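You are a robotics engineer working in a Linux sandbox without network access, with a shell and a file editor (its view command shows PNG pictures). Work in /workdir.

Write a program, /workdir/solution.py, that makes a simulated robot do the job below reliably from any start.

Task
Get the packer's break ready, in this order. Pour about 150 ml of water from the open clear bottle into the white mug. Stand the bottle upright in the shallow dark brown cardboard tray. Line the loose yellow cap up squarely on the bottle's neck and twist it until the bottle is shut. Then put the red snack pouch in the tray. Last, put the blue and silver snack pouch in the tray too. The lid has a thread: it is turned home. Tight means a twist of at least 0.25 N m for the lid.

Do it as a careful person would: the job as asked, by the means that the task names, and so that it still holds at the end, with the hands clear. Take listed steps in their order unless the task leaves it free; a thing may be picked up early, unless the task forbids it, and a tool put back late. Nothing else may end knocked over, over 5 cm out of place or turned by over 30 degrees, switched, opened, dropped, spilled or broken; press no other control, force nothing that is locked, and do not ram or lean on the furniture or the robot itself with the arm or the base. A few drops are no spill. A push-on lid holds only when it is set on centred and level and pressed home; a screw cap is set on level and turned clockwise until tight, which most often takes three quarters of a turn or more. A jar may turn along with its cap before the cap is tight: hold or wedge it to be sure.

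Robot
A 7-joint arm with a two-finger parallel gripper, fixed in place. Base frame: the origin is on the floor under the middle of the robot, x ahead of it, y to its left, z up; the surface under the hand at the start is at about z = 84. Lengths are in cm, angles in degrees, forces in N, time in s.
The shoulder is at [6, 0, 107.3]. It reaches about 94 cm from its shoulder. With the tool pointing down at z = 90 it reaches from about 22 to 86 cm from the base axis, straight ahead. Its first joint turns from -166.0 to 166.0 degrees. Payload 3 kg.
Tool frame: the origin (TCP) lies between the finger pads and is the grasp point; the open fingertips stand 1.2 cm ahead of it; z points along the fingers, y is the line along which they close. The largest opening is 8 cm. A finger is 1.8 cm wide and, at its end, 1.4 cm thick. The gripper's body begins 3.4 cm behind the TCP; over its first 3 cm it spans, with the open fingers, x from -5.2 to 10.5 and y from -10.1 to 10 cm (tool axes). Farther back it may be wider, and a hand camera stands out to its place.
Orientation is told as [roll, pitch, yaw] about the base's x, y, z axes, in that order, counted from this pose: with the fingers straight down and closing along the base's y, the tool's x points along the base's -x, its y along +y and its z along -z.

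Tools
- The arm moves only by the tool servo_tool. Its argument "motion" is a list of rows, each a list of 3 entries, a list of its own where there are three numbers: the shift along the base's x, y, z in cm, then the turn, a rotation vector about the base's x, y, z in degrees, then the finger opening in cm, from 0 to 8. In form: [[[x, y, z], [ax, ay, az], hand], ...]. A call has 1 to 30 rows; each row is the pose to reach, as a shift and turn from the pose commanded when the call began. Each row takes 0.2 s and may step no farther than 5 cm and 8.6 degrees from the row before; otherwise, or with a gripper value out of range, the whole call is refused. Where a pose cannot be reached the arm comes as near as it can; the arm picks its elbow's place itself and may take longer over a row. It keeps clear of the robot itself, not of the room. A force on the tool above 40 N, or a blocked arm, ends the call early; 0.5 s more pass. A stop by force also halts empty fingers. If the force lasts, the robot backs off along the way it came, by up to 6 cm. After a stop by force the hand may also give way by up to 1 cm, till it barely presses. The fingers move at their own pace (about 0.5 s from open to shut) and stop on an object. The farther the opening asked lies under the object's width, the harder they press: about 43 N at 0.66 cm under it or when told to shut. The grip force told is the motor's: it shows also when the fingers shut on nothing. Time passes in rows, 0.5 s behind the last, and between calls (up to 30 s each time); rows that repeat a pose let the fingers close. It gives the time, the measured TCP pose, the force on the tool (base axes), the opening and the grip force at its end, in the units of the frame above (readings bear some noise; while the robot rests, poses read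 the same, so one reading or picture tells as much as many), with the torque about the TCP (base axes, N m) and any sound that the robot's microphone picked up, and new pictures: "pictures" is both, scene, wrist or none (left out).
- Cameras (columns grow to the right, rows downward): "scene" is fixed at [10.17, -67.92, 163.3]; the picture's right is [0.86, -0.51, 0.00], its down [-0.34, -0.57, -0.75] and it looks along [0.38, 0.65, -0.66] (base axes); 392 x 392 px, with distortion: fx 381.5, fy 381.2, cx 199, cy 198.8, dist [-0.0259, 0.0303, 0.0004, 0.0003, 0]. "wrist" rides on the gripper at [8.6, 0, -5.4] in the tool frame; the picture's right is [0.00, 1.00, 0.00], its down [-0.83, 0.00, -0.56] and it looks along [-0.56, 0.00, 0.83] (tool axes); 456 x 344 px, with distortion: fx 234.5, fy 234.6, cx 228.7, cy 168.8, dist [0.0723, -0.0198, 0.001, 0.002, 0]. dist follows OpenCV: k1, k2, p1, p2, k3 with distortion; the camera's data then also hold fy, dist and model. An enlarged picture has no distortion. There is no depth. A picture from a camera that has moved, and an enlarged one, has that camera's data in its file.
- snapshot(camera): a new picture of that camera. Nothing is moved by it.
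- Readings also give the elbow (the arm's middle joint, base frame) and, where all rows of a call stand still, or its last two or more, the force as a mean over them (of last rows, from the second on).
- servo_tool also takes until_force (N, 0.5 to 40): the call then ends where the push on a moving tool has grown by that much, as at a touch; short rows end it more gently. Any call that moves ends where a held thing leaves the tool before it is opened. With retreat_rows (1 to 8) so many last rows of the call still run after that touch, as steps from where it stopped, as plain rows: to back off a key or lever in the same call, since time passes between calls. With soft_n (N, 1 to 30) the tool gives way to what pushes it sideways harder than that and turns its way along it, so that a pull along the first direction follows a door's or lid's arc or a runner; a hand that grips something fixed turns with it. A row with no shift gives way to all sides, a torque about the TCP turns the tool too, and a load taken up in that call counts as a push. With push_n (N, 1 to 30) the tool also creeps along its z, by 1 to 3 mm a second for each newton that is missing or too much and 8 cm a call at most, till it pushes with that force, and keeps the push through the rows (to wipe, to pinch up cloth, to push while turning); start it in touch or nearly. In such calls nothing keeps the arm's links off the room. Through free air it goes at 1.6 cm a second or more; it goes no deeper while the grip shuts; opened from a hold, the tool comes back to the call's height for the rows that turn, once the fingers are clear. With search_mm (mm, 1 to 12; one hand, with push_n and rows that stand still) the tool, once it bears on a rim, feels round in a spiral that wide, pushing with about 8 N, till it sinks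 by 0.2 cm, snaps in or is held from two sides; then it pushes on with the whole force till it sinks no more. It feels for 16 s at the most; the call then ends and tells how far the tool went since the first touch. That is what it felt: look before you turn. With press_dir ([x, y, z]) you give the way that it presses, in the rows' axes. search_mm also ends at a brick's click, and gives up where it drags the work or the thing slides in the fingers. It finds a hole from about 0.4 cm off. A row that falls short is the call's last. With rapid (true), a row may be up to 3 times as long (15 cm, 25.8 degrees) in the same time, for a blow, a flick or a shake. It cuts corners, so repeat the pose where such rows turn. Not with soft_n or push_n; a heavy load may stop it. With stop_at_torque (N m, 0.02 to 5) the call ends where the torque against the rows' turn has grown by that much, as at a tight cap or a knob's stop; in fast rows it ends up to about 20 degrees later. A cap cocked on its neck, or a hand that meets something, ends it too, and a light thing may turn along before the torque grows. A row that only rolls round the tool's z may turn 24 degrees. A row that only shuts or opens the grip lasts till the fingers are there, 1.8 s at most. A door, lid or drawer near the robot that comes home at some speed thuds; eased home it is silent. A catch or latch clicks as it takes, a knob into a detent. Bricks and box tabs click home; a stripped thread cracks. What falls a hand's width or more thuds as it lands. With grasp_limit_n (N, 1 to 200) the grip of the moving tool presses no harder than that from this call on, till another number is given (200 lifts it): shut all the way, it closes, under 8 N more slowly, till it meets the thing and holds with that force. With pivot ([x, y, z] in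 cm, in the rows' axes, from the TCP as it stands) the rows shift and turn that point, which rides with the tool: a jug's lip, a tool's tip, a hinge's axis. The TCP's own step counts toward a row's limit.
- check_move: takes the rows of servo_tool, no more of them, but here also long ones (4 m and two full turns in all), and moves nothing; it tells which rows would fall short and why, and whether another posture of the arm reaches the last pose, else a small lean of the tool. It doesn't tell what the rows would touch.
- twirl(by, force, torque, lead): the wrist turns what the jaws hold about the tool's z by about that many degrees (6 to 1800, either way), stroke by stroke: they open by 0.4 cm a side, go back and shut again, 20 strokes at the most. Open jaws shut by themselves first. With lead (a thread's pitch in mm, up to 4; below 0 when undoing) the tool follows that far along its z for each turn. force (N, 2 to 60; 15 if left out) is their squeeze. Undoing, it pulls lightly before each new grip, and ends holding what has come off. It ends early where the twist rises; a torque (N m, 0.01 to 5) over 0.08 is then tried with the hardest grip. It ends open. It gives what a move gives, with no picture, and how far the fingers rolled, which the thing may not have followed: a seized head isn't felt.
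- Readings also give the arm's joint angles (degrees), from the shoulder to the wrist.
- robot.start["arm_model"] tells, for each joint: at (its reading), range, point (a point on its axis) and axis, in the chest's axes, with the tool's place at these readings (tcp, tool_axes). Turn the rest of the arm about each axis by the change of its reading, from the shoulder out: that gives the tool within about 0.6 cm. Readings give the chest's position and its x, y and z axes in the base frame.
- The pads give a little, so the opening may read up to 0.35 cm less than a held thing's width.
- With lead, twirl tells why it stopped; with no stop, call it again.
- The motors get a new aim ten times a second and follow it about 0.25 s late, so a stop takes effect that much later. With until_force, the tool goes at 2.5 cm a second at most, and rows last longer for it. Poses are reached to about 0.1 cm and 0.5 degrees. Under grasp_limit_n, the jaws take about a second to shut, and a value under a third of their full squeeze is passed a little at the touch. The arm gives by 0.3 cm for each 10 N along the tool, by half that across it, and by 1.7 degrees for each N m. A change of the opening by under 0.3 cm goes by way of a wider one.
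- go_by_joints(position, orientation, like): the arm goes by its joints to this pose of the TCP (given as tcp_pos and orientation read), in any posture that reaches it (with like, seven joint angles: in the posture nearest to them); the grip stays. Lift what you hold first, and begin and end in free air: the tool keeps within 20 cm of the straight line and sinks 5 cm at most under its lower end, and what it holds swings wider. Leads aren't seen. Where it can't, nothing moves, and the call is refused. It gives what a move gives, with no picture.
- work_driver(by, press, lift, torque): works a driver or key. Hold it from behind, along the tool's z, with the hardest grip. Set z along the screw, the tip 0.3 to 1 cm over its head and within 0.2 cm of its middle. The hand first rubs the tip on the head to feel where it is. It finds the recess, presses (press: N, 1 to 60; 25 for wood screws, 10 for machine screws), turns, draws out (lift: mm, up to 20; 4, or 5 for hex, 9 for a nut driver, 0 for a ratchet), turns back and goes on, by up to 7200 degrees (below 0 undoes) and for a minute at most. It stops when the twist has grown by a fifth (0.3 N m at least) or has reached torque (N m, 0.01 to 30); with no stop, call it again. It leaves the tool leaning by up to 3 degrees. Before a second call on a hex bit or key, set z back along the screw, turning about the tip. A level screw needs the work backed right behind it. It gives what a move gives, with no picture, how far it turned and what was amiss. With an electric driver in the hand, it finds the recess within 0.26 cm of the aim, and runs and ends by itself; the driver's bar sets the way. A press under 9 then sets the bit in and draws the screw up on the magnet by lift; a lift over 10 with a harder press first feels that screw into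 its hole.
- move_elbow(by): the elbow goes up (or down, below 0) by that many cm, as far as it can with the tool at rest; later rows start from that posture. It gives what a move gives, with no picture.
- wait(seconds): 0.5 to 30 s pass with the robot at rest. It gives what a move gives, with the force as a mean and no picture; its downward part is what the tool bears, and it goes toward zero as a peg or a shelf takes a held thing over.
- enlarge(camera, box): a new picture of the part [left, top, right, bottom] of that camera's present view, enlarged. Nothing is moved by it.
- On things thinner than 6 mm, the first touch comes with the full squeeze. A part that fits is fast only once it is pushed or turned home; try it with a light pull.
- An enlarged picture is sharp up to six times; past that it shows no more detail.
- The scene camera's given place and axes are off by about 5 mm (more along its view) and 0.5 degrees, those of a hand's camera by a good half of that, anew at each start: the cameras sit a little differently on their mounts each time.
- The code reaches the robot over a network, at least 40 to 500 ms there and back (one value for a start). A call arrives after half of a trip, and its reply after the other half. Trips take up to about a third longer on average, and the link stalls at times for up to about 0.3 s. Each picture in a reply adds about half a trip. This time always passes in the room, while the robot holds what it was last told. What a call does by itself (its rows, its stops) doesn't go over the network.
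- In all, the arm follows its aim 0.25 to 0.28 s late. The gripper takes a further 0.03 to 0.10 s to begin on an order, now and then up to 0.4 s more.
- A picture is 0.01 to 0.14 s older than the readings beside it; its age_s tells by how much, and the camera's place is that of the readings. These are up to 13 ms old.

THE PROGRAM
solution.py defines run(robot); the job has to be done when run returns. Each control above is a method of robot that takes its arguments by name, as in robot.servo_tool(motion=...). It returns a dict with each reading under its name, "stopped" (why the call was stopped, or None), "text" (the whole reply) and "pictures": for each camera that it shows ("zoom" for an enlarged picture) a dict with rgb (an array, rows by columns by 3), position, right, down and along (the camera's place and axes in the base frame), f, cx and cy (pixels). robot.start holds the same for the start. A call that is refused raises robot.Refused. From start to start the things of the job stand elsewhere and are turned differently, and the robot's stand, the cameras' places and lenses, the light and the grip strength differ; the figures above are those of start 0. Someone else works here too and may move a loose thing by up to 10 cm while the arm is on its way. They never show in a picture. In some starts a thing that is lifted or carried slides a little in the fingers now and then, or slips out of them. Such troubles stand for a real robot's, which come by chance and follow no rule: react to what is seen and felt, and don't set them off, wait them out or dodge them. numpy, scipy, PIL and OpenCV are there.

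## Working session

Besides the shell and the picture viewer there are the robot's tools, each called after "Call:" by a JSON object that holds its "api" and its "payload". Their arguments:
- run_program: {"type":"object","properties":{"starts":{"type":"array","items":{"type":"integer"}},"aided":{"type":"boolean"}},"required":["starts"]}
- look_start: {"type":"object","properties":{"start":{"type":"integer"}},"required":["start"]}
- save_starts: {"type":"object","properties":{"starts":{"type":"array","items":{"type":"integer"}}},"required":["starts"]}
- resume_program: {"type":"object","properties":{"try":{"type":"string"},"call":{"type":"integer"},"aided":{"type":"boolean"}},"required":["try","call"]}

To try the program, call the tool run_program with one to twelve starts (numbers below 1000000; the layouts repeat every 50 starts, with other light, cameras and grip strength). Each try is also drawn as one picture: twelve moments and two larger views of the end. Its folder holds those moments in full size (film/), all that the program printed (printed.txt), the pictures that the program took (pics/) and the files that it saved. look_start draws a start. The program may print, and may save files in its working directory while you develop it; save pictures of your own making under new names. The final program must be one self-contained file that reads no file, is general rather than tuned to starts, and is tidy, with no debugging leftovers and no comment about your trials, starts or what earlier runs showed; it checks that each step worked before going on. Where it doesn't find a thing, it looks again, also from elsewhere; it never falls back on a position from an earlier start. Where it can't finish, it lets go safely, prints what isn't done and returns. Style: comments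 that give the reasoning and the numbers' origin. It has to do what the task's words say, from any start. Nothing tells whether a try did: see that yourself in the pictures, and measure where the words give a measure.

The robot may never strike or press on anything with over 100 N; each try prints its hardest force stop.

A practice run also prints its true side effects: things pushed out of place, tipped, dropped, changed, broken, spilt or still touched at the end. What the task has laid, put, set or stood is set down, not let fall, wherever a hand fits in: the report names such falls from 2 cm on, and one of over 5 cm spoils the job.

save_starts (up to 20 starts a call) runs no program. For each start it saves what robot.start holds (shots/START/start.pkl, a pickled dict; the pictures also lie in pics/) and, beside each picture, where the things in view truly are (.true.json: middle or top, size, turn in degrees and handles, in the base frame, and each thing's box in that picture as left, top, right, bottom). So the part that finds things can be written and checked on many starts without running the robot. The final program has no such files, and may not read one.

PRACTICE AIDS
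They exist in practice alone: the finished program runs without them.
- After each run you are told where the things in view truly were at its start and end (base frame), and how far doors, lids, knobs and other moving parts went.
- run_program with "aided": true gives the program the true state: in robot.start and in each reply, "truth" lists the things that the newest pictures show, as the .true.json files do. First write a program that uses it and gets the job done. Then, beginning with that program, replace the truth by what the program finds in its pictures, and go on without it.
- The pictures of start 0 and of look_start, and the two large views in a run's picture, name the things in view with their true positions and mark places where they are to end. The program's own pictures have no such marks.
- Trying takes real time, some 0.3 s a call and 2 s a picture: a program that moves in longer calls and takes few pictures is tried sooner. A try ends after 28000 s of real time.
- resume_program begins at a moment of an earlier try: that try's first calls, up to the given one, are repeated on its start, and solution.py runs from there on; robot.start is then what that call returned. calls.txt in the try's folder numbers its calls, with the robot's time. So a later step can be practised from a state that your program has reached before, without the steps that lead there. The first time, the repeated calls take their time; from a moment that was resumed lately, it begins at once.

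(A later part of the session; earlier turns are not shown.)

```bash
cd /workdir; cat src/p0_head.py src/p2_plan.py
```

```text
"""Get the packer's break ready.

Lengths are in cm, angles in degrees, forces in N, all in the robot's base frame.
"""
import copy
import warnings
from collections import namedtuple
from contextlib import suppress
from functools import lru_cache
from itertools import islice, product
from operator import itemgetter

import cv2
import numpy as np
from scipy import ndimage
from scipy.optimize import minimize
from scipy.sparse import csr_matrix
from scipy.sparse.csgraph import dijkstra
from scipy.spatial.distance import cdist
from scipy.spatial.transform import Rotation

# ------------------------------------------------------------------ the things, as measured

BENCH = 84.0                                # height of the bench top, from the robot's data
BOTTLE_RADIUS, BOTTLE_HEIGHT = 3.2, 21.3
RING_RADIUS, RING_HEIGHT = 1.46, 19.85      # the yellow seal ring that stays on the neck
MUG_RADIUS, MUG_HEIGHT = 3.9, 9.5
TRAY_HALF = np.array([10.0, 6.5])           # half its length and width, outside
TRAY_HEIGHT, TRAY_CARD = 5.5, 0.4           # floor and walls are of the same card
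CAP_RADIUS, CAP_HEIGHT = 1.6, 1.3
CAP_BEVEL = 0.27                            # its rounded top edge looks that much smaller
# A pouch is a stack of ovals that ends in a seam along its own x, bent over toward its -y.
# Each row: height, x and y of the middle, half width, half thickness.
POUCH_SLICES = {
    'red': np.array([[0, 0.15, 0, 3.05, 2.3], [5.5, 0.3, 0.1, 2.55, 2.0], [8.5, 0.35, -0.2, 2.85, 2.05],
                     [11.5, 0.15, -1.1, 3.0, 1.1], [12.3, -0.1, -1.35, 2.9, 0.8], [14, -2.7, -1.9, 0.5, 0.3]]),
    'blue': np.array([[0, -0.2, 0, 2.6, 2.2], [4.5, -0.3, 0, 2.6, 2.2], [7.3, -0.3, -0.5, 2.65, 1.75],
                      [9.3, 0, -0.9, 2.9, 1.35], [10.9, 0.25, -1.8, 2.9, 0.35]])}
LYING = 2.3                                 # height of a lying pouch's axis
# Heights up to which a pouch keeps its thickness, and between which it flares across the seams.
POUCH_GRIPS = {'red': (7.0, 8.2, 10.2), 'blue': (5.2, 7.4, 9.0)}


class Trouble(Exception):
    """A step cannot be carried out as things stand."""


# ------------------------------------------------------------------ geometry

UP = np.array([0.0, 0.0, 1.0])
FINGERS_DOWN = np.diag([-1.0, 1.0, -1.0])   # the tool's axes at orientation [0, 0, 0]


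def turn(axis, degrees):
    """Rotation matrices about axis 0, 1 or 2, for one angle or an array of them."""
    angle = np.radians(np.asarray(degrees, float))
    i, j = (axis + 1) % 3, (axis + 2) % 3
    matrix = np.zeros(angle.shape + (3, 3))
    matrix[..., axis, axis] = 1
    matrix[..., i, i] = matrix[..., j, j] = np.cos(angle)
    matrix[..., j, i] = np.sin(angle)
    matrix[..., i, j] = -np.sin(angle)
    return matrix


def turn_by(vector):
    return Rotation.from_rotvec(np.radians(vector)).as_matrix()


def turn_between(start, end):
    """The rotation vector, in base axes, that takes the axes `start` to `end`."""
    return np.degrees(Rotation.from_matrix(end @ np.swapaxes(start, -1, -2)).as_rotvec())


def length(vectors):
    return np.linalg.norm(vectors, axis=-1)


def righting(up):
    """The rotation vector that makes a unit vector point straight up."""
    axis = np.cross(up, UP)
    return axis * (np.degrees(np.arctan2(length(axis), up[..., 2])) / (length(axis) + 1e-9))[..., None]


def heading(degrees):
    """Level unit vectors."""
    return turn(2, degrees)[..., 0]


def circle(radius, height=0.0, count=24):
    return radius * heading(np.arange(count) * 360 / count) + height * UP


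def place_at(foot, yaw=0.0, tip=0.0):
    """A thing's place: its foot's x, y and z, its yaw, and how far it is tipped about its own x."""
    return np.array([*foot[:3], yaw, tip])


def axes_of(place):
    return turn(2, place[..., 3]) @ turn(0, place[..., 4])


def placed(points, place):
    """Where a thing's own points are when it has this place, or each of many places."""
    return points @ np.swapaxes(axes_of(place), -1, -2) + place[..., None, :3]


def ramp(value, zero_at, one_at):
    return np.clip((value - zero_at) / (one_at - zero_at), 0, 1)


def pouch_skin(name, heights, grown=0.0):
    """Points round a pouch at these heights, `grown` cm outside its skin."""
    slices = POUCH_SLICES[name]
    rings = []
    for z in heights:
        x, y, wide, thick = (np.interp(z, slices[:, 0], column) for column in slices.T[1:])
        rings.append(circle(1, count=14) * np.maximum([wide + grown, thick + grown, 0], 0) + [x, y, z])
    return np.concatenate(rings)


# ------------------------------------------------------------------ the arm's build
# Lengths and ranges are those of robot.start['arm_model'].

SHOULDER = np.array([6.0, 0.0, 107.3])
UPPER_ARM, FOREARM, HAND = np.array([[8.25, 0, 31.6], [-8.25, 0, 38.4], [-8.8, 0, 20.7]])
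JOINT_AXES = (2, 1, 2, 1, 2, 1, 2)
# Narrowed for joint 4, which stretches the arm straight at 27, and where joints 4 and 6 would
# fold the arm onto itself.
JOINT_LOW, JOINT_HIGH = np.array([[-164, -99, -164, 27, -164, -33, -209], [164, 99, 164, 168, 164, 155, 119]])


def arm_frames(joints):
    """Elbow, wrist, TCP and the axes behind each joint, for any array of postures."""
    frames = [turn(2, joints[..., 0])]
    for k in range(1, 7):
        frames.append(frames[-1] @ turn(JOINT_AXES[k], joints[..., k]))
    elbow = SHOULDER + frames[2] @ UPPER_ARM
    wrist = elbow + frames[3] @ FOREARM
    return elbow, wrist, wrist + frames[5] @ HAND, frames


def unwound(joints):
    middle = (JOINT_LOW + JOINT_HIGH) / 2
    return (joints - middle + 180) % 360 - 180 + middle


def postures(tcps, axes):
    """Postures that reach these poses, and for each the number of its pose.

    With joint 7 chosen, the wrist's distance gives joint 4, its direction as the hand
    sees it joints 5 and 6, and the turn that is left the three joints of the shoulder.
    """
    q7 = np.arange(JOINT_LOW[6] + 8, JOINT_HIGH[6], 9.0)
    sixth = axes[:, None] @ turn(2, -q7)
    wrist = tcps[:, None] - sixth @ HAND - SHOULDER
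    upper, fore = length(UPPER_ARM), length(FOREARM)
    found = []
    with np.errstate(invalid='ignore', divide='ignore'):
        q4 = np.degrees(np.arccos((length(wrist) ** 2 - upper ** 2 - fore ** 2) / (2 * upper * fore))
                        + np.arccos(UPPER_ARM @ FOREARM / (upper * fore)))
        u = UPPER_ARM @ turn(1, q4) + FOREARM
        v = np.einsum('...ji,...j->...i', sixth, wrist)
        twist = np.degrees(np.arcsin(-v[..., 1] / u[..., 0]))
        for q5 in (twist, 180 - twist):
            q6 = np.degrees(np.arctan2(u[..., 0] * np.cos(np.radians(q5)), u[..., 2])
                            - np.arctan2(v[..., 0], v[..., 2]))
            third = sixth @ turn(1, -q6) @ turn(2, -q5) @ turn(1, -q4)
            for side in (1, -1):
                shoulder = np.degrees([np.arctan2(side * third[..., 1, 2], side * third[..., 0, 2]),
                                       side * np.arccos(third[..., 2, 2]),
                                       np.arctan2(side * third[..., 2, 1], -side * third[..., 2, 0])])
                found.append(np.stack([*shoulder, q4, q5, q6, q7 + 0 * q4], axis=-1))
    joints = unwound(np.concatenate(found, axis=1))
    # Both shoulder branches give the same shape of arm; the one that faces the work is kept.
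    inside = ((joints > JOINT_LOW) & (joints < JOINT_HIGH)).all(-1) & (abs(joints[..., 2]) < 110)
    return joints[inside], np.nonzero(inside)[0]


def nudged(joints, tcps, axes):
    """Take postures to nearby poses by the least joint motion, as servo_tool does.

    Returns them with how far each still misses.
    """
    for _ in range(4):
        elbow, wrist, tcp, frames = arm_frames(joints)
        hinges = np.stack([frame[..., axis] for frame, axis in zip(frames, JOINT_AXES)], axis=1)
        levers = tcp[:, None] - np.stack(np.broadcast_arrays(*[SHOULDER] * 3, elbow, wrist, wrist, tcp), axis=1)
        rates = np.concatenate([np.radians(np.cross(hinges, levers)), hinges], axis=-1)
        miss = np.hstack([tcps - tcp, turn_between(frames[6], axes)])
        change = rates @ np.linalg.solve(np.swapaxes(rates, 1, 2) @ rates + 1e-4 * np.eye(6), miss[..., None])
        joints = joints + np.clip(change[..., 0], -30, 30)
    return joints, length(miss)


def tool_axes(azimuth, lean, roll=180):
    """Fingers that lean from straight down toward an azimuth and close along a level line.

    At roll 180 the camera is on the upper side.
    """
    return turn(2, azimuth) @ turn(1, -np.asarray(lean)) @ turn(2, roll) @ FINGERS_DOWN


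def waypoints(end):
    """Postures by which to leave or reach one: over it, and all round with the hand leaning alike."""
    _, _, tcp, frames = arm_frames(end)
    inward = (SHOULDER - tcp) * [1, 1, 0] / length(SHOULDER - tcp)
    over = np.array([tcp + rise * (UP + slope * inward) for rise in (4, 9, 15, 24) for slope in (0, 0.5, 1.5)])
    over, _ = nudged(np.tile(end, (len(over), 1)), over, frames[6])
    # Five joints are strewn at random; the last two then give the hand its lean.
    joints = np.random.default_rng(0).uniform([-160, -60, -110, 55, -160, 0, 0], [160, 70, 110, 155, 160, 0, 0],
                                              (5000, 7))
    up, wanted = arm_frames(joints)[3][4][:, 2], frames[6][2]
    bend = np.arccos((wanted[2] / np.hypot(up[:, 0], up[:, 2])).clip(-1, 1)) * (-1) ** np.arange(len(up))
    joints[:, 5] = np.degrees(np.arctan2(up[:, 0], up[:, 2]) + bend)
    up = arm_frames(joints)[3][5][:, 2]
    joints[:, 6] = np.degrees(np.arctan2(up[:, 1], up[:, 0]) - np.arctan2(wanted[1], wanted[0]))
    joints = unwound(joints)
    reach = arm_frames(joints)[2] - SHOULDER    # kept to the space that the survey has seen
    return np.vstack([over, joints[(reach[:, 0] > -10) & (length(reach) < 80) & (abs(reach[:, 2] - 17) < 17)]])


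# ------------------------------------------------------------------ the room

# Upright rounded blocks: [x, y, half length, half width, rounding, bottom, top].
ROBOT_BLOCKS = np.array([[6, 0, 0, 0, 9, 0, 114],           # the arm's base
                         [-15, 17, 0, 0, 3, 0, 150],        # the mast beside it
                         [-14, 17, 9, 11, 2, 144, 164]])    # and the mast's head
BLOCKS = {
    'bottle': [[0, 0, 0, 0, BOTTLE_RADIUS, 0, 15.5], [0, 0, 0, 0, 2.5, 0, 18], [0, 0, 0, 0, 1.7, 0, 22]],
    'mug': [[0, 0, 0, 0, MUG_RADIUS, 0, MUG_HEIGHT], [5, 0, 2, 0, 0.7, 0, 9]],
    'tray': [[s * 9.8, 0, 0, 6.3, 0.2, 0, TRAY_HEIGHT] for s in (1, -1)]
    + [[0, s * 6.3, 9.8, 0, 0.2, 0, TRAY_HEIGHT] for s in (1, -1)],
    'cap': [[0, 0, 0, 0, CAP_RADIUS, 0, CAP_HEIGHT]],
    'red': [[0.2, 0, 0.7, 0, 2.3, 0, 10], [0, -1.2, 2.2, 0, 1.1, 0, 14.1]],
    'blue': [[-0.2, 0, 0.4, 0, 2.3, 0, 8], [0, -1.2, 2.0, 0, 1.2, 0, 11]]}
# Balls [x, y, z, radius] in tool axes: open fingers, palm, back, camera and plugs, wrist.
HAND_BALLS = np.array(
    [[0, side * y, z, radius] for side in (1, -1) for y, z, radius in ((4.7, 0.3, 1.0), (5.4, -1.9, 1.3))]
    + [[0, y, -5.4, 2.2] for y in np.linspace(-8.2, 8.2, 7)]
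    + [[0, y, -7.8, 3.1] for y in np.linspace(-7.2, 7.2, 5)]
    + [[9.6, 0, -6.6, 2.1], [6.8, 0, -7.5, 1.3], [4.6, 0, -8.2, 1.3], [-3.6, 0, -5.8, 2.3], [0, 7, -11, 1.8]]
    + [[0, 0, -13, 4.8], [1.2, -6.8, -14, 2.7], [-1.2, -6.8, -14, 2.7], [0, 0, -19.5, 6], [0, 0, -25.5, 4.8]])
# The things as balls [x, y, z, radius], for when they are carried.
BALLS = {
    'bottle': [[0, 0, z, BOTTLE_RADIUS] for z in (2.4, 5, 8, 11, 13.5)] + [[0, 0, 17, 2.3], [0, 0, 20, 1.6]],
    'cap': [[0, 0, 1, CAP_RADIUS]],
    'red': [[x, 0, z, 2.25] for x in (-0.6, 0.9) for z in (1.8, 5, 8)] + [[x, -1.2, 12.7, 1.3] for x in (-2, 0, 2)],
    'blue': [[x, 0, z, 2.25] for x in (-0.7, 0.2) for z in (1.8, 5)] + [[x, -1.1, 9.5, 1.4] for x in (-1.8, 0, 1.8)]}
MAP_CORNER, MAP_SIZE = np.array([-60, -120, BENCH]), (190, 240, 70)     # 1 cm cells round the reach

# What the hand holds: its foot and its own axes in tool axes, and the opening that took it.
Load = namedtuple('Load', 'name foot axes width')
# A way for the hand, pose by pose, and the posture in which to begin it.
Plan = namedtuple('Plan', 'cost way details joints')


def hand_body(tcps, axes, load):
    """Centres and radii of the balls that fill the hand and its load, for each pose."""
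    balls = HAND_BALLS
    if load:
        carried = np.array(BALLS[load.name])
        balls = np.vstack([balls, np.c_[load.foot + carried[:, :3] @ load.axes.T, carried[:, 3]]])
    return tcps[:, None] + balls[:, :3] @ np.swapaxes(axes, 1, 2), balls[:, 3]


def arm_body(joints):
    """The same for the arm. The forearm is thick at both ends and bows out to one side before the wrist."""
    elbow, wrist, _, frames = arm_frames(joints)
    along, aside = frames[4][..., 2], frames[4][..., 1]
    centres, radii = zip((elbow, 8), (elbow + 0.3 * (SHOULDER - elbow), 8), (wrist - 1.5 * aside, 6),
                         (wrist + 7 * aside, 5.5), (wrist - 10 * along + 6 * aside, 4.5),
                         (wrist - 20 * along, 6), (wrist - 29 * along, 6.5))
    return np.stack(centres, axis=1), np.array(radii)


def crowding(gaps):
    """How hemmed in a ball is: near 0 in the open, infinite at a hit.

    A graze is dear but allowed, or a few mm of error could undo what an earlier step counted on.
    """
    return np.where(gaps > -0.3, 3 * np.exp(-gaps.clip(0) / 0.9) + 25 * ramp(gaps, 0.25, -0.3), np.inf)


def block_distance(points, blocks):
    blocks = np.asarray(blocks, float)
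    points = points[..., None, :]
    level = length(np.maximum(abs(points[..., :2] - blocks[:, :2]) - blocks[:, 2:4], 0)) - blocks[:, 4]
    upright = np.maximum(blocks[:, 5] - points[..., 2], points[..., 2] - blocks[:, 6])
    return np.where((level > 0) & (upright > 0), np.hypot(level, upright), np.maximum(level, upright)).min(-1)


def stereo_points(left, right):
    """The surface points that two overlapping views both show."""
    focal, columns, rows = 235.0, 680, 480
    base = right.position - left.position
    x = base / length(base)
    y = np.cross(left.axes[2] + right.axes[2], x)
    y /= length(y)
    # Both are redrawn as from parallel cameras. The matcher is blind in the first columns.
    v, u = np.mgrid[:rows, :columns]
    rays = ((u - columns / 2 - 50)[..., None] * x + (v - rows / 2)[..., None] * y) / focal + np.cross(x, y)
    images, clear = [], []
    for view in (left, right):
        pixels = view.pixels(view.position + rays).astype(np.float32)
        rgb = cv2.remap(view.rgb, pixels, None, cv2.INTER_LINEAR, borderMode=cv2.BORDER_REPLICATE)
        images.append(np.clip(110 * rgb, 0, 255).astype(np.uint8))
        clear.append(cv2.erode(cv2.remap(view.clear, pixels, None, cv2.INTER_NEAREST), np.ones((7, 7))) > 0)
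    matcher = cv2.StereoSGBM_create(8, 112, 5, P1=600, P2=3000, disp12MaxDiff=1, preFilterCap=31,
                                    uniquenessRatio=12, speckleWindowSize=80, speckleRange=1,
                                    mode=cv2.STEREO_SGBM_MODE_HH)
    shift = matcher.compute(*images) / 16
    good = (shift > 8) & clear[0] & clear[1][v, np.clip(u - shift, 0, columns - 1).astype(int)]
    return left.position + rays[good] * focal * length(base) / shift[good, None]


class Room:
    """Where things are, and which postures and ways keep clear of them."""

    def __init__(self):
        self.places = {}                    # of the job's things, but for the one in the hand
        self.clutter, self.mapped = np.full(MAP_SIZE, 99.0), False

    def supposing(self, **places):
        """The room as it would be with things at other places, or, for None, taken away."""
        room = copy.copy(self)
        room.places = {name: place for name, place in {**self.places, **places}.items() if place is not None}
        return room

    def map_clutter(self, views):
        """Distances to whatever else stands on the bench, by stereo along a row of views."""
        votes = np.zeros(MAP_SIZE, np.uint8)
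        for pair in zip(views, views[1:]):
            points = stereo_points(*pair)
            points = points[self.thing_distance(points) > 3]
            cells = np.round(points - MAP_CORNER).astype(int)
            hit = np.zeros_like(votes)
            hit[tuple(cells[((cells >= 0) & (cells < MAP_SIZE)).all(1)].T)] = 1
            votes += ndimage.maximum_filter(hit, (1, 1, 3))
        # False matches don't repeat from pair to pair, or only in crumbs. The lowest cells
        # are the bench itself.
        solid = (votes >= 2) & (np.arange(MAP_SIZE[2]) > 3)
        lumps = ndimage.label(solid, np.ones((3, 3, 3)))[0]
        solid &= np.bincount(lumps.ravel())[lumps] > 40
        solid = np.maximum.accumulate(solid[..., ::-1], axis=2)[..., ::-1]
        if solid.any():                     # stereo makes things a good cell too fat
            self.clutter, self.mapped = ndimage.distance_transform_edt(~solid) + 0.2, True

    def thing_distance(self, points, ignore=()):
        distance = np.full(points.shape[:-1], 99.0)
        for name, place in self.places.items():
            if name not in ignore:
                own = (points - place[:3]) @ axes_of(place)
                distance = np.minimum(distance, block_distance(own, BLOCKS[name]))
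        return distance

    def gaps(self, centres, radii, ignore=(), off_bench=slice(None)):
        """How far each ball is from anything."""
        distance = np.minimum(self.thing_distance(centres, ignore), block_distance(centres, ROBOT_BLOCKS))
        distance = np.minimum(distance, ndimage.map_coordinates(
            self.clutter, np.moveaxis(centres - MAP_CORNER, -1, 0), order=1, mode='nearest'))
        distance[:, off_bench] = np.minimum(distance[:, off_bench], centres[:, off_bench, 2] - BENCH + 0.5)
        return distance - radii

    def hand_strain(self, tcps, axes, load=None, ignore=()):
        """Fingers and load may come down to the bench, and a graze by the load does the least harm."""
        own = len(HAND_BALLS)
        strains = crowding(self.gaps(*hand_body(tcps, axes, load), ignore, off_bench=slice(4, own)))
        return strains[:, :own].sum(1) + strains[:, own:].sum(1) / 2

    def arm_strain(self, joints):
        play = np.minimum(joints - JOINT_LOW, JOINT_HIGH - joints)
        near_ends = np.where(play > 2, 3 * np.exp(-play.clip(0) / 10) + 15 * ramp(play, 7, 2), np.inf)
        stretched = 15 * ramp(joints[:, 3], 42, 30)     # at 42 degrees, 6 mm of reach are left
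        return near_ends.sum(1) + stretched + crowding(self.gaps(*arm_body(joints))).sum(1)

    def leeway(self, joints, load):
        """How far each ball of hand, load and arm is from anything, for each posture."""
        _, _, tcps, frames = arm_frames(joints)
        return np.c_[self.gaps(*hand_body(tcps, frames[6], load)), self.gaps(*arm_body(joints))]

    def strain(self, joints, **hand):
        """How uneasy postures are, from what is near and from joints close to their ends."""
        _, _, tcps, frames = arm_frames(joints)
        return self.hand_strain(tcps, frames[6], **hand) + self.arm_strain(joints)

    def follow(self, joints, tcps, axes, **hand):
        """Run postures along their ways. Returns the worst strain and the last postures."""
        worst = np.zeros(len(joints))
        for k in range(tcps.shape[1]):
            before = joints
            joints, miss = nudged(joints, tcps[:, k], axes[:, k])
            worst = np.maximum(worst, self.strain(joints, **hand) + (abs(joints - before).max(1) / 25) ** 4)
            worst[miss > 0.3] = np.inf
        return worst, joints

    def plans(self, options, **hand):
        """Plans for the options (dislike, way, details) that can be run, the easiest first.

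        A way is tightest at its end, so postures are chosen there and run backward.
        """
        if not options:
            return []
        dislikes, ways, details = zip(*options)
        tcps, axes = (np.array([way[-1][part] for way in ways]) for part in (0, 1))
        cost = self.hand_strain(tcps, axes, **hand) + dislikes
        free = np.flatnonzero(np.isfinite(cost))
        joints, choice = postures(tcps[free], axes[free])
        choice = free[choice]
        cost = cost[choice] + self.arm_strain(joints)
        order = np.argsort(cost)[:np.isfinite(cost).sum()]
        keep = [k for number in np.unique(choice[order]) for k in order[choice[order] == number][:9:2]]
        if not keep:
            return []
        joints, choice = joints[keep], choice[keep]
        tcps, axes = (np.array([[pose[part] for pose in ways[k][::-1]] for k in choice]) for part in (0, 1))
        worst, joints = self.follow(joints, tcps, axes, **hand)
        cost = worst + np.array(dislikes)[choice]
        return [Plan(cost[k], ways[choice[k]], details[choice[k]], joints[k])
                for k in np.argsort(cost) if np.isfinite(cost[k])]

    def route(self, start, goal, load):
        """Postures to pass on the way to the goal, or None.

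        Each part keeps a hand's breadth from things if it can, or most of what it has at the
        ends, since the arm follows such a way only to a few degrees. The bottle stays upright.
        """
        def room_at(joints):
            """Centimetres or degrees to spare, in all respects."""
            spare = [self.leeway(joints, load), joints - JOINT_LOW, JOINT_HIGH - joints]
            if load and load.name == 'bottle':
                spare.append(20 - length(righting(arm_frames(joints)[3][6] @ load.axes[:, 2])))
            return np.column_stack(spare)

        def clear(a, b):
            """go_by_joints strays by 20 cm, sinks by 5 at most, and won't turn the tool the long way round."""
            joints = np.linspace(nodes[a], nodes[b], int(abs(nodes[b] - nodes[a]).max() / 2.5) + 2)
            _, _, tcps, (*_, axes) = arm_frames(joints)
            return (length(tcps - np.linspace(tcps[0], tcps[-1], len(tcps))).max() < 17
                    and length(turn_between(axes[:-1], axes[1:])).sum() < 200
                    and tcps[:, 2].min() > tcps[[0, -1], 2].min() - 4 and (room_at(joints) > needed).all())

        candidates = np.vstack([start, goal, waypoints(start), waypoints(goal)])
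        spare = room_at(candidates)
        for margin in (6, 3, 1.5):
            needed = np.minimum((spare[:2] - abs(spare[:2]) / 4).min(0), margin)
            nodes = candidates[(spare > needed).all(1)]
            if clear(0, 1):
                return [goal]
            # Short hops are the likeliest to be clear. They are checked only once a path needs them.
            hops = cdist(nodes, nodes)
            hops = csr_matrix(np.where(hops < 110, 1 + hops ** 2, 0))
            for _ in range(60):
                onward, path = dijkstra(hops, indices=1, return_predecessors=True)[1], [0]
                while onward[path[-1]] >= 0:
                    path.append(onward[path[-1]])
                blocked = [(b, a) for a, b in zip(path, path[1:]) if not clear(a, b)]
                for hop in blocked:
                    hops[hop] = np.inf
                if not blocked:
                    break
            if path[-1] == 1 and not blocked:
                stops = [0]
                while stops[-1] != 1:
                    stops.append(next(node for node in path[::-1] if clear(stops[-1], node)))
                return nodes[stops[1:]]
        return None
```

```bash
cd /workdir; cat src/p3_ways.py
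```

```text
# ------------------------------------------------------------------ holds and ways
# A way is a list of hand poses (tcp, axes). Each *_options function lists the ways in which
# a step can be done, as (dislike, way, details); the room picks among them.

AZIMUTHS = np.arange(-180, 180, 15)
CORNERS = list(product((1, -1), repeat=2))      # of the tray, as the signs of its own x and y
NO_WAY = 100.0          # the cost of a later step for which no way is known yet
RESTANDING = 12.0       # and that of standing a pouch elsewhere first, to get another hold on it
GRIP_HEIGHT = 12.0      # on the bottle: under its shoulder, yet the level hand clears the tray's wall
CAP_LEAN = 34           # the camera then looks straight down, and the arm reaches a far tray
# Ways in to a grip, as steps (ahead, up) from it, along which the thing stays in the camera's view.
BOTTLE_WAY_IN = [(-7, 17), (-7, 11), (-5.5, 6), (-2, 1.5), (0, 0)]
CAP_WAY_IN = [(0, 18), (0, 12), (0, 7), (0, 2), (0, 0)]
POUCH_WAY_IN = [(-8, 18), (-6, 12), (-2.5, 7.5), (0, 0)]


def hold(name, point, azimuth, lean, roll=180, width=0.0):
    """The load that results from gripping a thing at this point and from this side of it."""
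    axes = tool_axes(azimuth, lean, roll)
    return Load(name, -np.asarray(point, float) @ axes, axes.T, width)


# The TCP stops just short of the bottle's axis, which keeps the palm off it. Over the cap it
# is as high as lets the leaning fingertips clear the bench.
BOTTLE_HOLDS = [(dislike, hold('bottle', [-short, 0, GRIP_HEIGHT], 0, lean, width=2 * BOTTLE_RADIUS))
                for dislike, short, lean in ((0, 0.5, 90), (2, 0.7, 75))]
CAP_HOLD = hold('cap', [-0.2, 0, 1.67], 0, CAP_LEAN, width=2 * CAP_RADIUS)


def hand_at(load, place):
    """The hand's pose at which its load has this place, or each of many places."""
    axes = axes_of(place) @ load.axes.T
    return place[..., :3] - axes @ load.foot, axes


def way_to(load, place, steps):
    tcp, axes = hand_at(load, place)
    ahead = axes[:, 2] * [1, 1, 0]          # shrinks to nothing as the fingers point down
    return [(tcp + forward * ahead + up * UP, axes) for forward, up in steps]


def way_down(load, place, slant=0):
    """Straight down from over the tray's wall. Higher up a slant spares the reach of the arm."""
    return way_to(load, place, [(-8 * slant, 17.5), (-3 * slant, 12), (0, 7.2), (0, 3.5), (0, 0)])


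def way_in(load, place, yaw):
    """The way to a grip. A round thing may be taken from any side, which `yaw` picks."""
    if load.name in POUCH_SLICES:
        return way_to(load, place, POUCH_WAY_IN)
    return way_to(load, place_at(place, yaw), BOTTLE_WAY_IN if load.name == 'bottle' else CAP_WAY_IN)


def grip_options(holds, place):
    return [(dislike, way_in(load, place, yaw), (load, yaw))
            for dislike, load in holds for yaw in ([0] if load.name in POUCH_SLICES else AZIMUTHS)]


def view_options(room, name, distance, load):
    """Pairs of poses from which the wrist camera sees a thing, past the bottle if that is in the hand."""
    point = placed(LOOKS[name].height * UP[None], room.places[name])[0]
    if load:
        turned = [(0, hand_at(load, place_at(point, yaw))[1]) for yaw in AZIMUTHS]
        # The bottle fills the middle of the picture, out to a slope of 0.4 of 0.92.
        sights = [([0.58 * side, down, 1], [0.72 * side, down, 1]) for side in (1, -1) for down in (0.05, 0.15)]
    else:                                   # a slanting view shows the sides of things too
        turned = [(abs(lean - 50) / 12, tool_axes(yaw, lean)) for yaw in AZIMUTHS for lean in (22, 36, 50, 64)]
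        sights = [([0, 0.15, 1], [0.2, -0.2, 1])]
    options = []
    for (dislike, axes), pair in product(turned, sights):
        cameras = point - distance * np.array(pair) @ CAMERA_AXES @ axes.T
        in_the_way = room.gaps(np.linspace(point, cameras, 14)[2:], 3.0, [name], off_bench=slice(0)) < 0
        options.append((dislike + 12 * in_the_way.mean(), [(at - axes @ CAMERA_AT, axes) for at in cameras], None))
    return options


def pouring_pose(load, mug, yaw, tip):
    """The hand's pose with the bottle tipped sideways and its lip over the middle of the mug.

    A stream drifts onward from there by about as much as a trickle creeps back along the neck. The lip
    comes down only as the hand, which swings down beside the mug, leaves room: to 4 cm over the rim.
    """
    side = 1 if tip > 0 else -1
    height = np.interp(abs(tip), (0, 20, 40, 60, 72, 80, 92), (37, 36, 31, 23, 16, 14, 13.3))
    foot = mug[:3] + height * UP - turn(2, yaw) @ turn(0, tip) @ [0, -1.1 * side, BOTTLE_HEIGHT]
    return hand_at(load, place_at(foot, yaw, tip))


def pour_options(load, mug):
    tips = np.array([0.1, 20, 40, 50, 60, 66, 72, 80, 92])
    return [(0, [pouring_pose(load, mug, yaw, tip) for tip in side * tips], (yaw, side))
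            for yaw in AZIMUTHS for side in (1, -1)]


def floor_place(tray, x, y, yaw=0.0):
    """The place on the tray's floor at [x, y] of its own axes."""
    return place_at(placed(np.array([[x, y, TRAY_CARD]]), tray)[0], yaw)


def corner_place(tray, corner, gap, yaw=0.0):
    """The bottle's place in a corner, this far from both walls."""
    return floor_place(tray, *(np.array(corner) * (TRAY_HALF - TRAY_CARD - BOTTLE_RADIUS - gap)), yaw)


def stand_options(load, tray, dislikes):
    """Down to the floor well clear of the walls, and then across into a corner."""
    return [(dislike, way_down(load, corner_place(tray, corner, 1.5, yaw))
             + [hand_at(load, corner_place(tray, corner, 0.4, yaw))], (corner, yaw))
            for corner, dislike in dislikes.items() for yaw in AZIMUTHS]


def flip_strokes(cap, yaw):
    """Two strokes turn a cap over, by way of its edge: each as far as the bench lets the hand lean.

    A stroke comes down to the grip, lifts, swings round the cap's middle, and comes down too far.
    """
    flat, on_edge, strokes = CAP_HEIGHT / 2, CAP_RADIUS, []
    for before, after, point, first, last in ((flat, on_edge, [0.5, 0, 1], -30, 54),
                                              (on_edge, flat, [0.9, 0, 0.25], -31, 49)):
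        middle = hold('cap', point, 0, first).foot
        steps = zip((before + 0.5, before, 2.8, 2.8, 2.8, after - 0.4),
                    tool_axes(yaw, [first, first, first, 10, last, last]))
        strokes.append([(cap[:3] + height * UP - axes @ middle, axes) for height, axes in steps])
    return strokes


def flip_options(cap):
    return [(0, way_in(CAP_HOLD, cap, yaw) + flip_strokes(cap, yaw)[0][::-1], yaw) for yaw in AZIMUTHS]


def on_neck(bottle, yaw):
    """The cap's place when its rim is level with the bottle's mouth."""
    return place_at(bottle[:3] + BOTTLE_HEIGHT * UP, yaw)


def screw_options(load, bottle):
    """To beside the neck, where the camera sees both cap and ring, onto it, and one stroke round."""
    return [((100 - stroke) / 20,
             way_to(load, on_neck(bottle, yaw), [(-10, 7), (-10, 1.5), (0, 1.5)])
             + [hand_at(load, on_neck(bottle, yaw - part)) for part in np.linspace(0, stroke, 6)], (yaw, stroke))
            for yaw in AZIMUTHS for stroke in (100, 70, 45)]


def shift_options(top, shifts):
    """With the fingertips to the top of a thing, on by one of these (dislike, shift), and away."""
    ways = [way_to(hold('cap', [-0.2, 0, 1.1], 0, lean), place_at(top, yaw), [(-8, 8), (-4, 3), (0, 0)])
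            for yaw in AZIMUTHS for lean in (CAP_LEAN, 50, 66)]
    return [(dislike, way + [(tcp + shift, axes) for tcp, axes in way[::-1]], shift)
            for dislike, shift in shifts for way in ways]


def drag_options(room, name, spots):
    """Onto a fallen pouch, and with it toward one of these spots: the more room it gains, the better."""
    balls, place = np.array(BALLS[name]), room.places[name]
    top, shifts = placed(4 * UP[None], place)[0] + LYING * UP, []
    for spot, distance in product(spots, (7, 14)):
        shift = (spot - top) * [1, 1, 0]
        shift *= distance / max(length(shift), distance)
        track = placed(balls[:, :3], np.linspace(place, place + place_at(shift), 9))
        gaps = room.gaps(track, balls[:, 3], [name], off_bench=slice(0)).min(1)
        if gaps.min() > min(gaps[0], 0) - 0.3 and gaps[-1] > gaps[0] + 1:
            shifts.append((max(12 - gaps[-1], 0), shift))
    return shift_options(top, shifts)


@lru_cache
def pouch_holds(name):
    """(dislike, load) for the ways of holding a pouch.

    Toward its top a pouch is a wedge that would squirt out of the fingers. Across its side seams
    it has a waist and flares above that, so it hangs there even if it slides. Its front and
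    back are parallel only lower down, and hold it by friction alone.
    """
    slices = POUCH_SLICES[name]
    belly, waist, flare = POUCH_GRIPS[name]
    skin = pouch_skin(name, np.linspace(0, slices[-1, 0], 15))
    sweep = np.concatenate([skin - drop * UP for drop in np.arange(0, 8, 0.5)])

    def deepest(dislike, grips, *side):
        """The palm, 3.4 cm behind the TCP, must pass the pouch by 4.5 mm as the hand comes down."""
        for height, short in grips:
            x, y, wide, thick = (np.interp(height, slices[:, 0], column) for column in slices.T[1:])
            width = 2 * length(heading(side[0] + 90) * [wide, thick, 0])
            load = hold(name, [x, y, height] - short * heading(side[0]), *side, width=width)
            across, _, along = (load.foot + sweep @ load.axes.T).T
            hand = np.where(abs(across) < 2.5, -2.95, -3.6 - 0.5 * across.clip(0, 2.5))
            if (along > hand)[(across > -6) & (across < 12)].all():
                return [(dislike + np.interp(height, (waist, flare, flare + 2), (0, 2, 14)), load)]
        return []

    by_seams = list(product(np.arange(waist, slices[-1, 0] - 2.2, 0.3), (0, 0.3)))
    by_belly = [(belly, short) for short in (0.3, 0.5, 0.7)]
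    leans = [(lean, 180) for lean in (0, 20, 30, 40, 54, 70, 82)] + [(20, 0), (40, 0)]
    holds = []
    for side, skew, (lean, roll) in product((90, -90), (0, 10, -10, 20, -20), leans):
        holds += deepest(lean / 100 + (roll == 0) + (skew / 9) ** 2, by_seams, side + skew, lean, roll)
    for side, skew, lean in product((0, 180), (0, 15, -15, 30, -30), (76, 88)):
        holds += deepest(3 + abs(skew) / 15, by_belly, side + skew, lean)
    return holds


class Stowage:
    """Which hold and which spot in the tray suit the pouches that are still to go in."""

    # A pouch's middle keeps 3.4 cm from the walls, or 3 with its flat side to an end wall.
    SPOTS = [(x, y) for x in (-6, -4, -2, 0, 2, 4, 6) for y in (-2.9, 2.9)] + [(-6.6, 0), (-1, 0), (1, 0), (6.6, 0)]

    def __init__(self, room, names, held=None):
        tray = room.places['tray']
        self.slots = np.array([[floor_place(tray, *spot, tray[3] + yaw) for yaw in AZIMUTHS] for spot in self.SPOTS])
        self.tables = []                    # for each pouch its holds, with the arm's cost at each slot
        for name in names:
            grips = self.handiest_grips(room, name) if name in room.places else [(0, held)]
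            room = room.supposing(**{name: None})
            self.tables.append([(load, cost + self.arm_costs(room, load)) for cost, load in grips])

    @staticmethod
    def handiest_grips(room, name):
        grips = {}
        for plan in room.plans(grip_options(pouch_holds(name), room.places[name]), ignore=[name]):
            if len(grips) < 16:
                grips.setdefault(id(plan.details[0]), (plan.cost, plan.details[0]))
        others = [(RESTANDING + dislike, load) for dislike, load in pouch_holds(name) if dislike < 1.5]
        return [*grips.values(), *others]

    def arm_costs(self, room, load):
        """Over the tray's wall the arm must stretch the most, and at its floor it is nearest to things."""
        places = np.array([self.slots + place_at(7.2 * UP), self.slots])
        joints, choice = postures(*hand_at(load, places.reshape(-1, 5)))
        costs = np.full(places.shape[:3], np.inf)
        np.minimum.at(costs.ravel(), choice, room.arm_strain(joints))
        return costs.max(0)

    def choices(self, room, number=0):
        """(cost, load, slot) for a pouch, the best first, counting in the pouch that follows it."""
        table = self.tables[number]
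        costs = np.array([cost for _, cost in table])
        for (load, _), cost in zip(table, costs):
            within = np.isfinite(cost)
            cost[within] += room.hand_strain(*hand_at(load, self.slots[within]), load)
        found = [(costs[:, spot, yaw].min(), table[costs[:, spot, yaw].argmin()][0], slots[yaw])
                 for spot, slots in enumerate(self.slots) for yaw in np.argsort(costs[:, spot].min(0))[:3]]
        found = sorted((choice for choice in found if np.isfinite(choice[0])), key=itemgetter(0))
        if number + 1 == len(self.tables):
            return found
        both, unhindered = [], self.least_cost(room, number + 1)
        for cost, load, slot in found:
            if len(both) > 3 and cost + unhindered + 3 > both[0][0]:    # the rest can gain but little
                break
            both.append((cost + self.least_cost(room.supposing(**{load.name: slot}), number + 1), load, slot))
            both.sort(key=itemgetter(0))
        return both

    def workable(self, room):
        """(cost, plans) for those choices for the first pouch to which there is a way down."""
        for cost, load, slot in self.choices(room):
            plans = room.plans([(cost + slant, way_down(load, slot, slant), (load, slot, slant)) for slant in (0, 1)],
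                               load=load)
            if plans:
                yield cost, plans

    def plans(self, room, count):
        """Plans for setting the first pouch down, from its best few choices."""
        return sorted((plan for _, plans in islice(self.workable(room), count) for plan in plans), key=itemgetter(0))

    def least_cost(self, room, number=0):
        return min([NO_WAY * (len(self.tables) - number)] + [cost for cost, _, _ in self.choices(room, number)])
```

```bash
cd /workdir; cat src/p4_arm.py src/p5_skills.py
```

```text
# ------------------------------------------------------------------ the controls

class Arm:
    """The robot's controls in terms of poses.

    Rows are counted from the measured pose while the robot adds them to the commanded one.
    So each move takes up the error of the last, and a press lasts until it is taken back.
    """

    def __init__(self, robot):
        self.robot = robot
        self.opening = 8.0
        self.note(robot.start)

    def note(self, reply):
        """Keep a reply's readings. True unless the call was stopped."""
        self.tcp, self.joints = np.array(reply['tcp_pos']), np.array(reply['joint angles'])
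        self.axes = Rotation.from_euler('xyz', reply['orientation'], degrees=True).as_matrix() @ FINGERS_DOWN
        self.force = np.array(reply.get('mean force', reply['contact_force']))
        self.twist = reply['torque'][2]
        self.width, self.squeeze, self.stopped = reply['gripper_width'], reply['grasp_force'], reply['stopped']
        return not self.stopped

    def move(self, way, step=4.0, swing=7.0, rest=0, **options):
        """Go through a way by at most `step` cm and `swing` degrees a row. False if stopped."""
        poses, tcp, axes = [], self.tcp, self.axes
        for next_tcp, next_axes in way:
            shift, turning = next_tcp - tcp, turn_between(axes, next_axes)
            count = int(max(length(shift) / step, length(turning) / swing)) + 1
            poses += [(tcp + share * shift, turn_by(share * turning) @ axes)
                      for share in np.arange(1, count + 1) / count]
            tcp, axes = next_tcp, next_axes
        poses += poses[-1:] * rest
        for first in range(0, len(poses), 30):
            rows = [[(tcp - self.tcp).tolist(), turn_between(self.axes, axes).tolist(), self.opening]
                    for tcp, axes in poses[first:first + 30]]
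            if not self.note(self.robot.servo_tool(motion=rows, **options)):
                return False
        return True

    def shift(self, by, **options):
        return self.move([(self.tcp + by, self.axes)], **options)

    def grip(self, opening):
        self.opening = opening
        return self.shift(0)

    def take_posture(self, joints, halvings=2):
        """Go by the joints. A hop that is refused as a whole may still be made in parts."""
        _, _, tcp, frames = arm_frames(joints)
        with warnings.catch_warnings():     # a level hand has many equal sets of angles; any will do
            warnings.simplefilter('ignore')
            angles = Rotation.from_matrix(frames[6] @ FINGERS_DOWN).as_euler('xyz', degrees=True)
        try:
            return self.note(self.robot.go_by_joints(position=tcp.tolist(), orientation=angles.tolist(),
                                                     like=joints.tolist()))
        except self.robot.Refused:
            if not halvings:
                raise
        return all(self.take_posture(part, halvings - 1) for part in ((self.joints + joints) / 2, joints))

    def weigh(self, seconds):
        self.note(self.robot.wait(seconds=seconds))
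        return -self.force[2]

    def mean_twist(self):
        return np.mean([self.robot.wait(seconds=0.5)['torque'][2] for _ in range(4)])
# ------------------------------------------------------------------ looking, going, taking

TOUCH = 3.0             # a push that stands well clear of the force sensor's noise of 0.5 N
STIFFNESS = 25.0        # N per cm by which the arm gives, pressing down


class Worker:
    """What all steps of the job have in common."""

    def __init__(self, robot):
        self.robot, self.arm, self.room = robot, Arm(robot), Room()
        self.load = None
        self.free_spots = []                # where things stood, the bench is known to be bare
        self.grey = self.seat = None        # the wrist camera's colour cast and its place on the hand
        self.sightings = {}                 # for each thing the last views that agree on its place

    def as_view(self, picture, load=None):
        """A wrist picture, without the parts that the fingers and a load take up."""
        view = View(picture, self.grey, self.seat)
        axes = np.array([picture['right'], picture['down'], picture['along']]).T @ CAMERA_AXES
        bodies = finger_corners(self.arm.width)
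        if load:
            bodies += [load.foot + outline_of(load.name) @ load.axes.T]
        for body in bodies:
            view.hide(picture['position'] + (body - CAMERA_AT) @ axes.T)
        return view

    def snapshot(self):
        return self.robot.snapshot(camera='wrist')['pictures']['wrist']

    def look(self):
        return self.as_view(self.snapshot(), self.load)

    def sweep(self, radius, lean):
        """Views from along an arc high over the bench.

        The scene camera points into the midst of the work. The arc zigzags so that edges of
        any direction cross some baseline, and it ends short of the mast beside the robot.
        """
        scene = self.robot.start['pictures']['scene']
        aim = scene['position'] + scene['along'] * (BENCH - scene['position'][2]) / scene['along'][2] - SHOULDER
        middle = np.clip(np.degrees(np.arctan2(aim[1], aim[0])), -18, 18)
        self.travel([(np.maximum(self.arm.tcp, [-np.inf, -np.inf, 135]), self.arm.axes)])
        pictures = []
        for k, aside in enumerate(range(-70, 71, 10)):
            tcp = SHOULDER + (radius + 6 * (k % 2)) * heading(middle + aside) + 33 * UP
            axes = turn_by(0.3 * aside * heading(middle + aside)) @ tool_axes(middle + aside, lean)
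            joints, _ = postures(tcp[None], axes[None])
            # Left to itself the arm would wind joint 7 up to its end.
            with suppress(self.robot.Refused):
                self.check(self.arm.take_posture(min(joints, key=lambda q: abs(q[2]) + abs(q[4]) - q[6])))
            self.travel([(tcp, axes)])
            pictures.append(self.snapshot())
        if self.seat is None:
            self.grey, self.seat = grey_of(pictures), camera_seat(pictures)
        return [self.as_view(picture) for picture in pictures]

    def survey(self, names):
        """Find these things anywhere on the bench, and map what else stands there."""
        missing = list(names)
        for radius, lean in ((47, 40), (57, 52), (40, 25)):
            views = self.sweep(radius, lean)
            for name in list(missing):
                place = locate(views, name, place_at([SHOULDER[0] + 25, 0, BENCH]), 100)
                if place is not None:
                    self.note_place(name, place, sorted(views, key=lambda view: view.pixel_size(place[:3]))[1:3])
                    missing.remove(name)
            if not self.room.mapped:
                self.room.map_clutter(views)
            if not missing:
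                return
        raise Trouble('nowhere to be seen: ' + ', '.join(missing))

    def capped(self):
        return 'cap' in self.room.places and self.room.places['cap'][2] > BENCH + RING_HEIGHT

    def note_place(self, name, place, views):
        self.room.places[name], self.sightings[name] = place, views
        if name == 'cap' and self.capped():     # the cap hides the ring, and stands in for it
            self.room.places['bottle'][:2] = place[:2]

    def inspect(self, name, twice=True):
        """Go and look at a thing from two sides, and from farther off if it has gone. True if it has moved."""
        name = 'cap' if name == 'bottle' and self.capped() else name
        old = self.room.places[name]
        # The tray needs more distance to fit the picture, and a carried bottle to clear the bench.
        nearest = 24 + 6 * (name == 'tray') + 9 * bool(self.load)
        for distance, reach in ((nearest, 13), (nearest + 10, 20), (nearest + 20, 35)):
            plan = self.go(self.room.plans(view_options(self.room, name, distance, self.load), load=self.load))
            if plan:
                views = [self.look()]
                self.travel(plan.way[1:], rest=2)
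                views.append(self.look())
                place = locate(views, name, old, reach)
                if place is not None:
                    if self.load and name == 'mug':     # from so low down it often hides its handle
                        place[3] = old[3]
                    shift = distance_between(name, place, old)
                    moved = shift > distance / 22   # more than the camera errs by
                    if moved or not self.load:      # a glance past the bottle is the less exact
                        self.note_place(name, place, views)
                    if shift > 4 and twice:         # it was at the edge of these pictures
                        self.inspect(name, twice=False)
                    return moved
        if self.load:
            raise Trouble(f'the {name} is no longer to be seen')
        self.survey([name])
        return True

    def still_there(self, name):
        """Sharpen a thing's place by a picture from where the hand is. False if it is missing there."""
        view, looks, old = self.look(), LOOKS[name], self.room.places[name]
        if np.isfinite(looks.match(view, old[None], looks.gap)).mean() < 0.55:
            return True
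        place, score = fit([view], looks, old)
        # One view tells nothing along its own line of sight, and little of a pouch's yaw.
        sight = old[:3] + looks.height * axes_of(old)[:, 2] - view.position
        place[:2] -= sight[:2] * ((place - old)[:3] @ sight) / (sight @ sight)
        shifted = distance_between(name, place, old) > 1.5 and agreement([view], looks, old[None])[0] < 0.85 * score
        if shifted or score < 0.75 * looks.enough:
            return False
        views = self.sightings[name][-3:] + [view]
        self.note_place(name, fit(views, looks, old)[0] if name in POUCH_SLICES else place, views)
        return True

    def scene_place(self, name):
        """Where the scene camera shows a thing, or None. It is off by cm, but always by the same."""
        scene, old = self.robot.start['pictures']['scene'], self.room.places[name]
        grey, size = grey_of([scene]), scene['rgb'].shape[0]
        left, top = np.clip(View(scene, grey).pixels(old[:3] + 5 * UP) - 70, 0, size - 140).astype(int).tolist()
        zoom = self.robot.enlarge(camera='scene', box=[left, top, left + 140, top + 140])['pictures']['zoom']
        return locate([View(zoom, grey)], name, old, 15)

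    def load_foot(self):
        return self.arm.tcp + self.arm.axes @ self.load.foot

    def check_hold(self, slide):
        """See how far the bottle or cap has slid in the fingers, by up to `slide` either way."""
        places = np.array([place_at(self.load_foot() + share * slide) for share in np.linspace(-1, 1, 121)])
        scores = agreement([self.as_view(self.snapshot())], LOOKS[self.load.name], places)
        if scores.max() > 0.3:
            self.load = self.load._replace(foot=(places[scores.argmax(), :3] - self.arm.tcp) @ self.arm.axes)

    def check(self, arrived):
        """Raise Trouble if the last move was stopped, or if the load has slipped out of its hold."""
        reason, load = self.arm.stopped, self.load
        if load and not arrived:
            self.arm.grip(0)
        if load and self.arm.width < 0.8:
            self.load = None
            self.room.places[load.name] = place_at([*self.arm.tcp[:2], BENCH])
            raise Trouble(f'the {load.name} is not in the fingers')
        if load and self.arm.width < 0.6 * load.width:
            self.load = load._replace(width=self.arm.width)
            raise Trouble(f'the {load.name} is held askew')
        if not arrived:
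            raise Trouble(reason)

    def travel(self, way, **options):
        self.check(self.arm.move(way, **options))

    def go(self, plans):
        """Go to the start of the best plan that there is a clear route to. Returns it, or None."""
        def effort(plan):
            """A start should also be near, in the open, and without a twisted upper arm, which servo_tool winds up."""
            return (plan.cost + abs(plan.joints - self.arm.joints).max() / 100 + (plan.joints[2] / 90) ** 2
                    + 3 * ramp(self.room.leeway(plan.joints[None], self.load).min(), 4, 0))

        for plan in sorted(plans, key=effort)[:25]:
            route = self.room.route(self.arm.joints, plan.joints, self.load)
            if route is not None:
                with suppress(self.robot.Refused):
                    for joints in route:
                        self.check(self.arm.take_posture(joints))
                    self.travel(plan.way[:1], rest=1)
                    return plan
        return None

    def go_over(self, name, options_at):
        """Bring the bottle to the start of a way that ends at a thing which someone may shift meanwhile.

        From there only the scene camera sees the thing, and the arm may be in its way. So what
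        it tells is checked by the wrist camera.
        """
        for doubts in range(4):
            moved = self.inspect(name)
            before = self.scene_place(name)
            plan = self.go(self.room.plans(options_at(self.room.places[name]), load=self.load))
            if not plan:
                raise Trouble(f'no clear way to the {name}')
            after = self.scene_place(name)
            if before is None or (doubts and not moved):
                return plan
            if after is not None and distance_between(name, before, after) < 1:
                return plan
        raise Trouble(f'the {name} keeps moving')

    def close_in(self, load, yaw):
        """Follow the way in to a grip, looking on the way. Backs out if the thing is not there."""
        name = load.name
        for stop in range(len(way_in(load, self.room.places[name], yaw)) - 1):
            way = way_in(load, self.room.places[name], yaw)
            self.travel([way[stop]], step=2.5, rest=2)
            if stop != 1 and not self.still_there(name):
                self.travel(way[stop::-1])
                return False
        return True

    def grips(self, name, holds):
        return self.room.plans(grip_options(holds, self.room.places[name]), ignore=[name])

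    def grasp(self, name, holds):
        """Shut the fingers on a thing, by the handiest of some holds."""
        self.arm.grip(8)
        for _ in range(5):
            plan = self.go(self.grips(name, holds))
            if plan and self.close_in(*plan.details):
                break
            if not self.inspect(name) and not plan:
                raise Trouble(f'no clear way to the {name}')
        else:
            raise Trouble(f'the {name} is never where it was seen')
        load, yaw = plan.details
        tcp, axes = way_in(load, self.room.places[name], yaw)[-1]
        if name == 'cap':                   # it is so low that the fingers must feel for the bench
            self.arm.move([(tcp - 0.9 * UP, axes)], step=0.15, until_force=TOUCH)
            if abs(self.arm.tcp[2] + 0.15 - tcp[2]) > 0.6:
                raise Trouble('the fingers did not meet the bench beside the cap')
            tcp[2] = self.arm.tcp[2] + 0.15
        self.arm.move([(tcp, axes)], until_force=TOUCH)
        if length(self.arm.tcp - tcp) > 0.6:
            raise Trouble(f'the hand met something short of the {name}')
        place = self.room.places.pop(name)
        self.free_spots.append([*place[:2], BENCH])
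        foot = (place[:3] - self.arm.tcp) @ self.arm.axes
        self.load = load._replace(foot=np.array([foot[0], load.foot[1], foot[2]]))     # the fingers centre it
        self.check(self.arm.grip(0))

    def lift(self):
        """Straight up, unless things or the arm's reach call for a slant."""
        arm, load = self.arm, self.load
        tcp, axes, width = arm.tcp, arm.axes, arm.width
        ends = tcp + 12 * UP - np.outer([0, 6, 12], axes[:, 2] * [1, 1, 0])
        strains, _ = self.room.follow(np.tile(arm.joints, (3, 1)), np.linspace(tcp, ends, 7, axis=1)[:, 1:],
                                      np.tile(axes, (3, 6, 1, 1)), load=load)
        arrived = arm.move([(ends[np.argmin(strains + [0, 1, 2])], axes)], step=2, rest=2)
        if 0.8 < arm.width < width - 0.6:   # caught again where it is narrower, it would not last the way
            arm.move([(tcp + 8 * UP, axes), (tcp, axes)], step=0.5, until_force=TOUCH)
            self.release(place_at(self.free_spots[-1]))
            raise Trouble(f'the {load.name} has slid in the fingers')
        self.check(arrived)

    def take(self, name, holds):
        self.grasp(name, holds)
        self.lift()

    def press(self, force):
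        for _ in range(4):
            if abs(self.arm.force[2] - force) > 1.5:
                self.check(self.arm.shift((self.arm.force[2] - force) / STIFFNESS * UP, step=0.2, rest=2))

    def drag_clear(self, name):
        """Draw a fallen pouch into the open, under the shut fingertips."""
        spots = [*self.free_spots, *placed(circle(24, count=8), self.room.places['tray'])]     # all on the bench
        plan = self.go(self.room.plans(drag_options(self.room, name, spots), ignore=[name]))
        if plan:
            self.arm.grip(0)
            tcp, axes = plan.way[2]
            self.arm.move([plan.way[1], (tcp + UP, axes), (tcp - 1.5 * UP, axes)], step=0.3, until_force=TOUCH)
            self.press(6)
            self.arm.shift(plan.details, step=0.4, until_force=4 * TOUCH)
            self.travel([(self.arm.tcp + tcp - plan.way[3][0], axes) for tcp, _ in plan.way[4:]], step=2)
            self.arm.grip(8)
            self.room.places[name][:3] += plan.details
            self.inspect(name)

    def set_down(self, depth, step):
        """Lower the load until it bears on something, or by `depth`. Returns its foot's height."""
        self.arm.shift(-depth * UP, step=step, until_force=TOUCH)
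        self.check(True)
        return self.load_foot()[2]

    def release(self, place, slant=0):
        """Open and leave by the way that the load came down."""
        way = way_down(self.load, place, slant)[::-1]
        self.room.places[self.load.name], self.load = place, None
        self.arm.grip(8)
        self.travel([(self.arm.tcp + tcp - way[0][0], self.arm.axes) for tcp, _ in way[1:]], step=2)

    def put_aside(self, dislike=lambda place: 0):
        """Stand the load on a free spot of the bench, or, if none can be reached, on what is under it."""
        load = self.load
        places = [place_at(spot, yaw) for spot in self.free_spots for yaw in AZIMUTHS[::2]]
        plan = self.go(self.room.plans([(dislike(place), way_down(load, place), place[3]) for place in places],
                                       load=load))
        if plan:
            self.travel(plan.way[1:2], step=2.5)
        self.set_down(self.load_foot()[2] - BENCH + 2, step=0.5)
        self.release(place_at([*self.load_foot()[:2], BENCH], plan.details if plan else 0))

    def let_go(self):
        """Come up and away from whatever went on, and end with an empty hand."""
        arm, load = self.arm, self.load
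        if not load:
            arm.grip(8)
        axes = turn_by(righting(arm.axes @ load.axes[:, 2])) @ arm.axes if load else arm.axes
        self.travel([(arm.tcp + np.clip(BENCH + 30 - arm.tcp[2], 2, 18) * UP, axes)], step=2)
        if load:
            self.put_aside(lambda place: length(place[:3] - self.free_spots[-1]) / 10)
```

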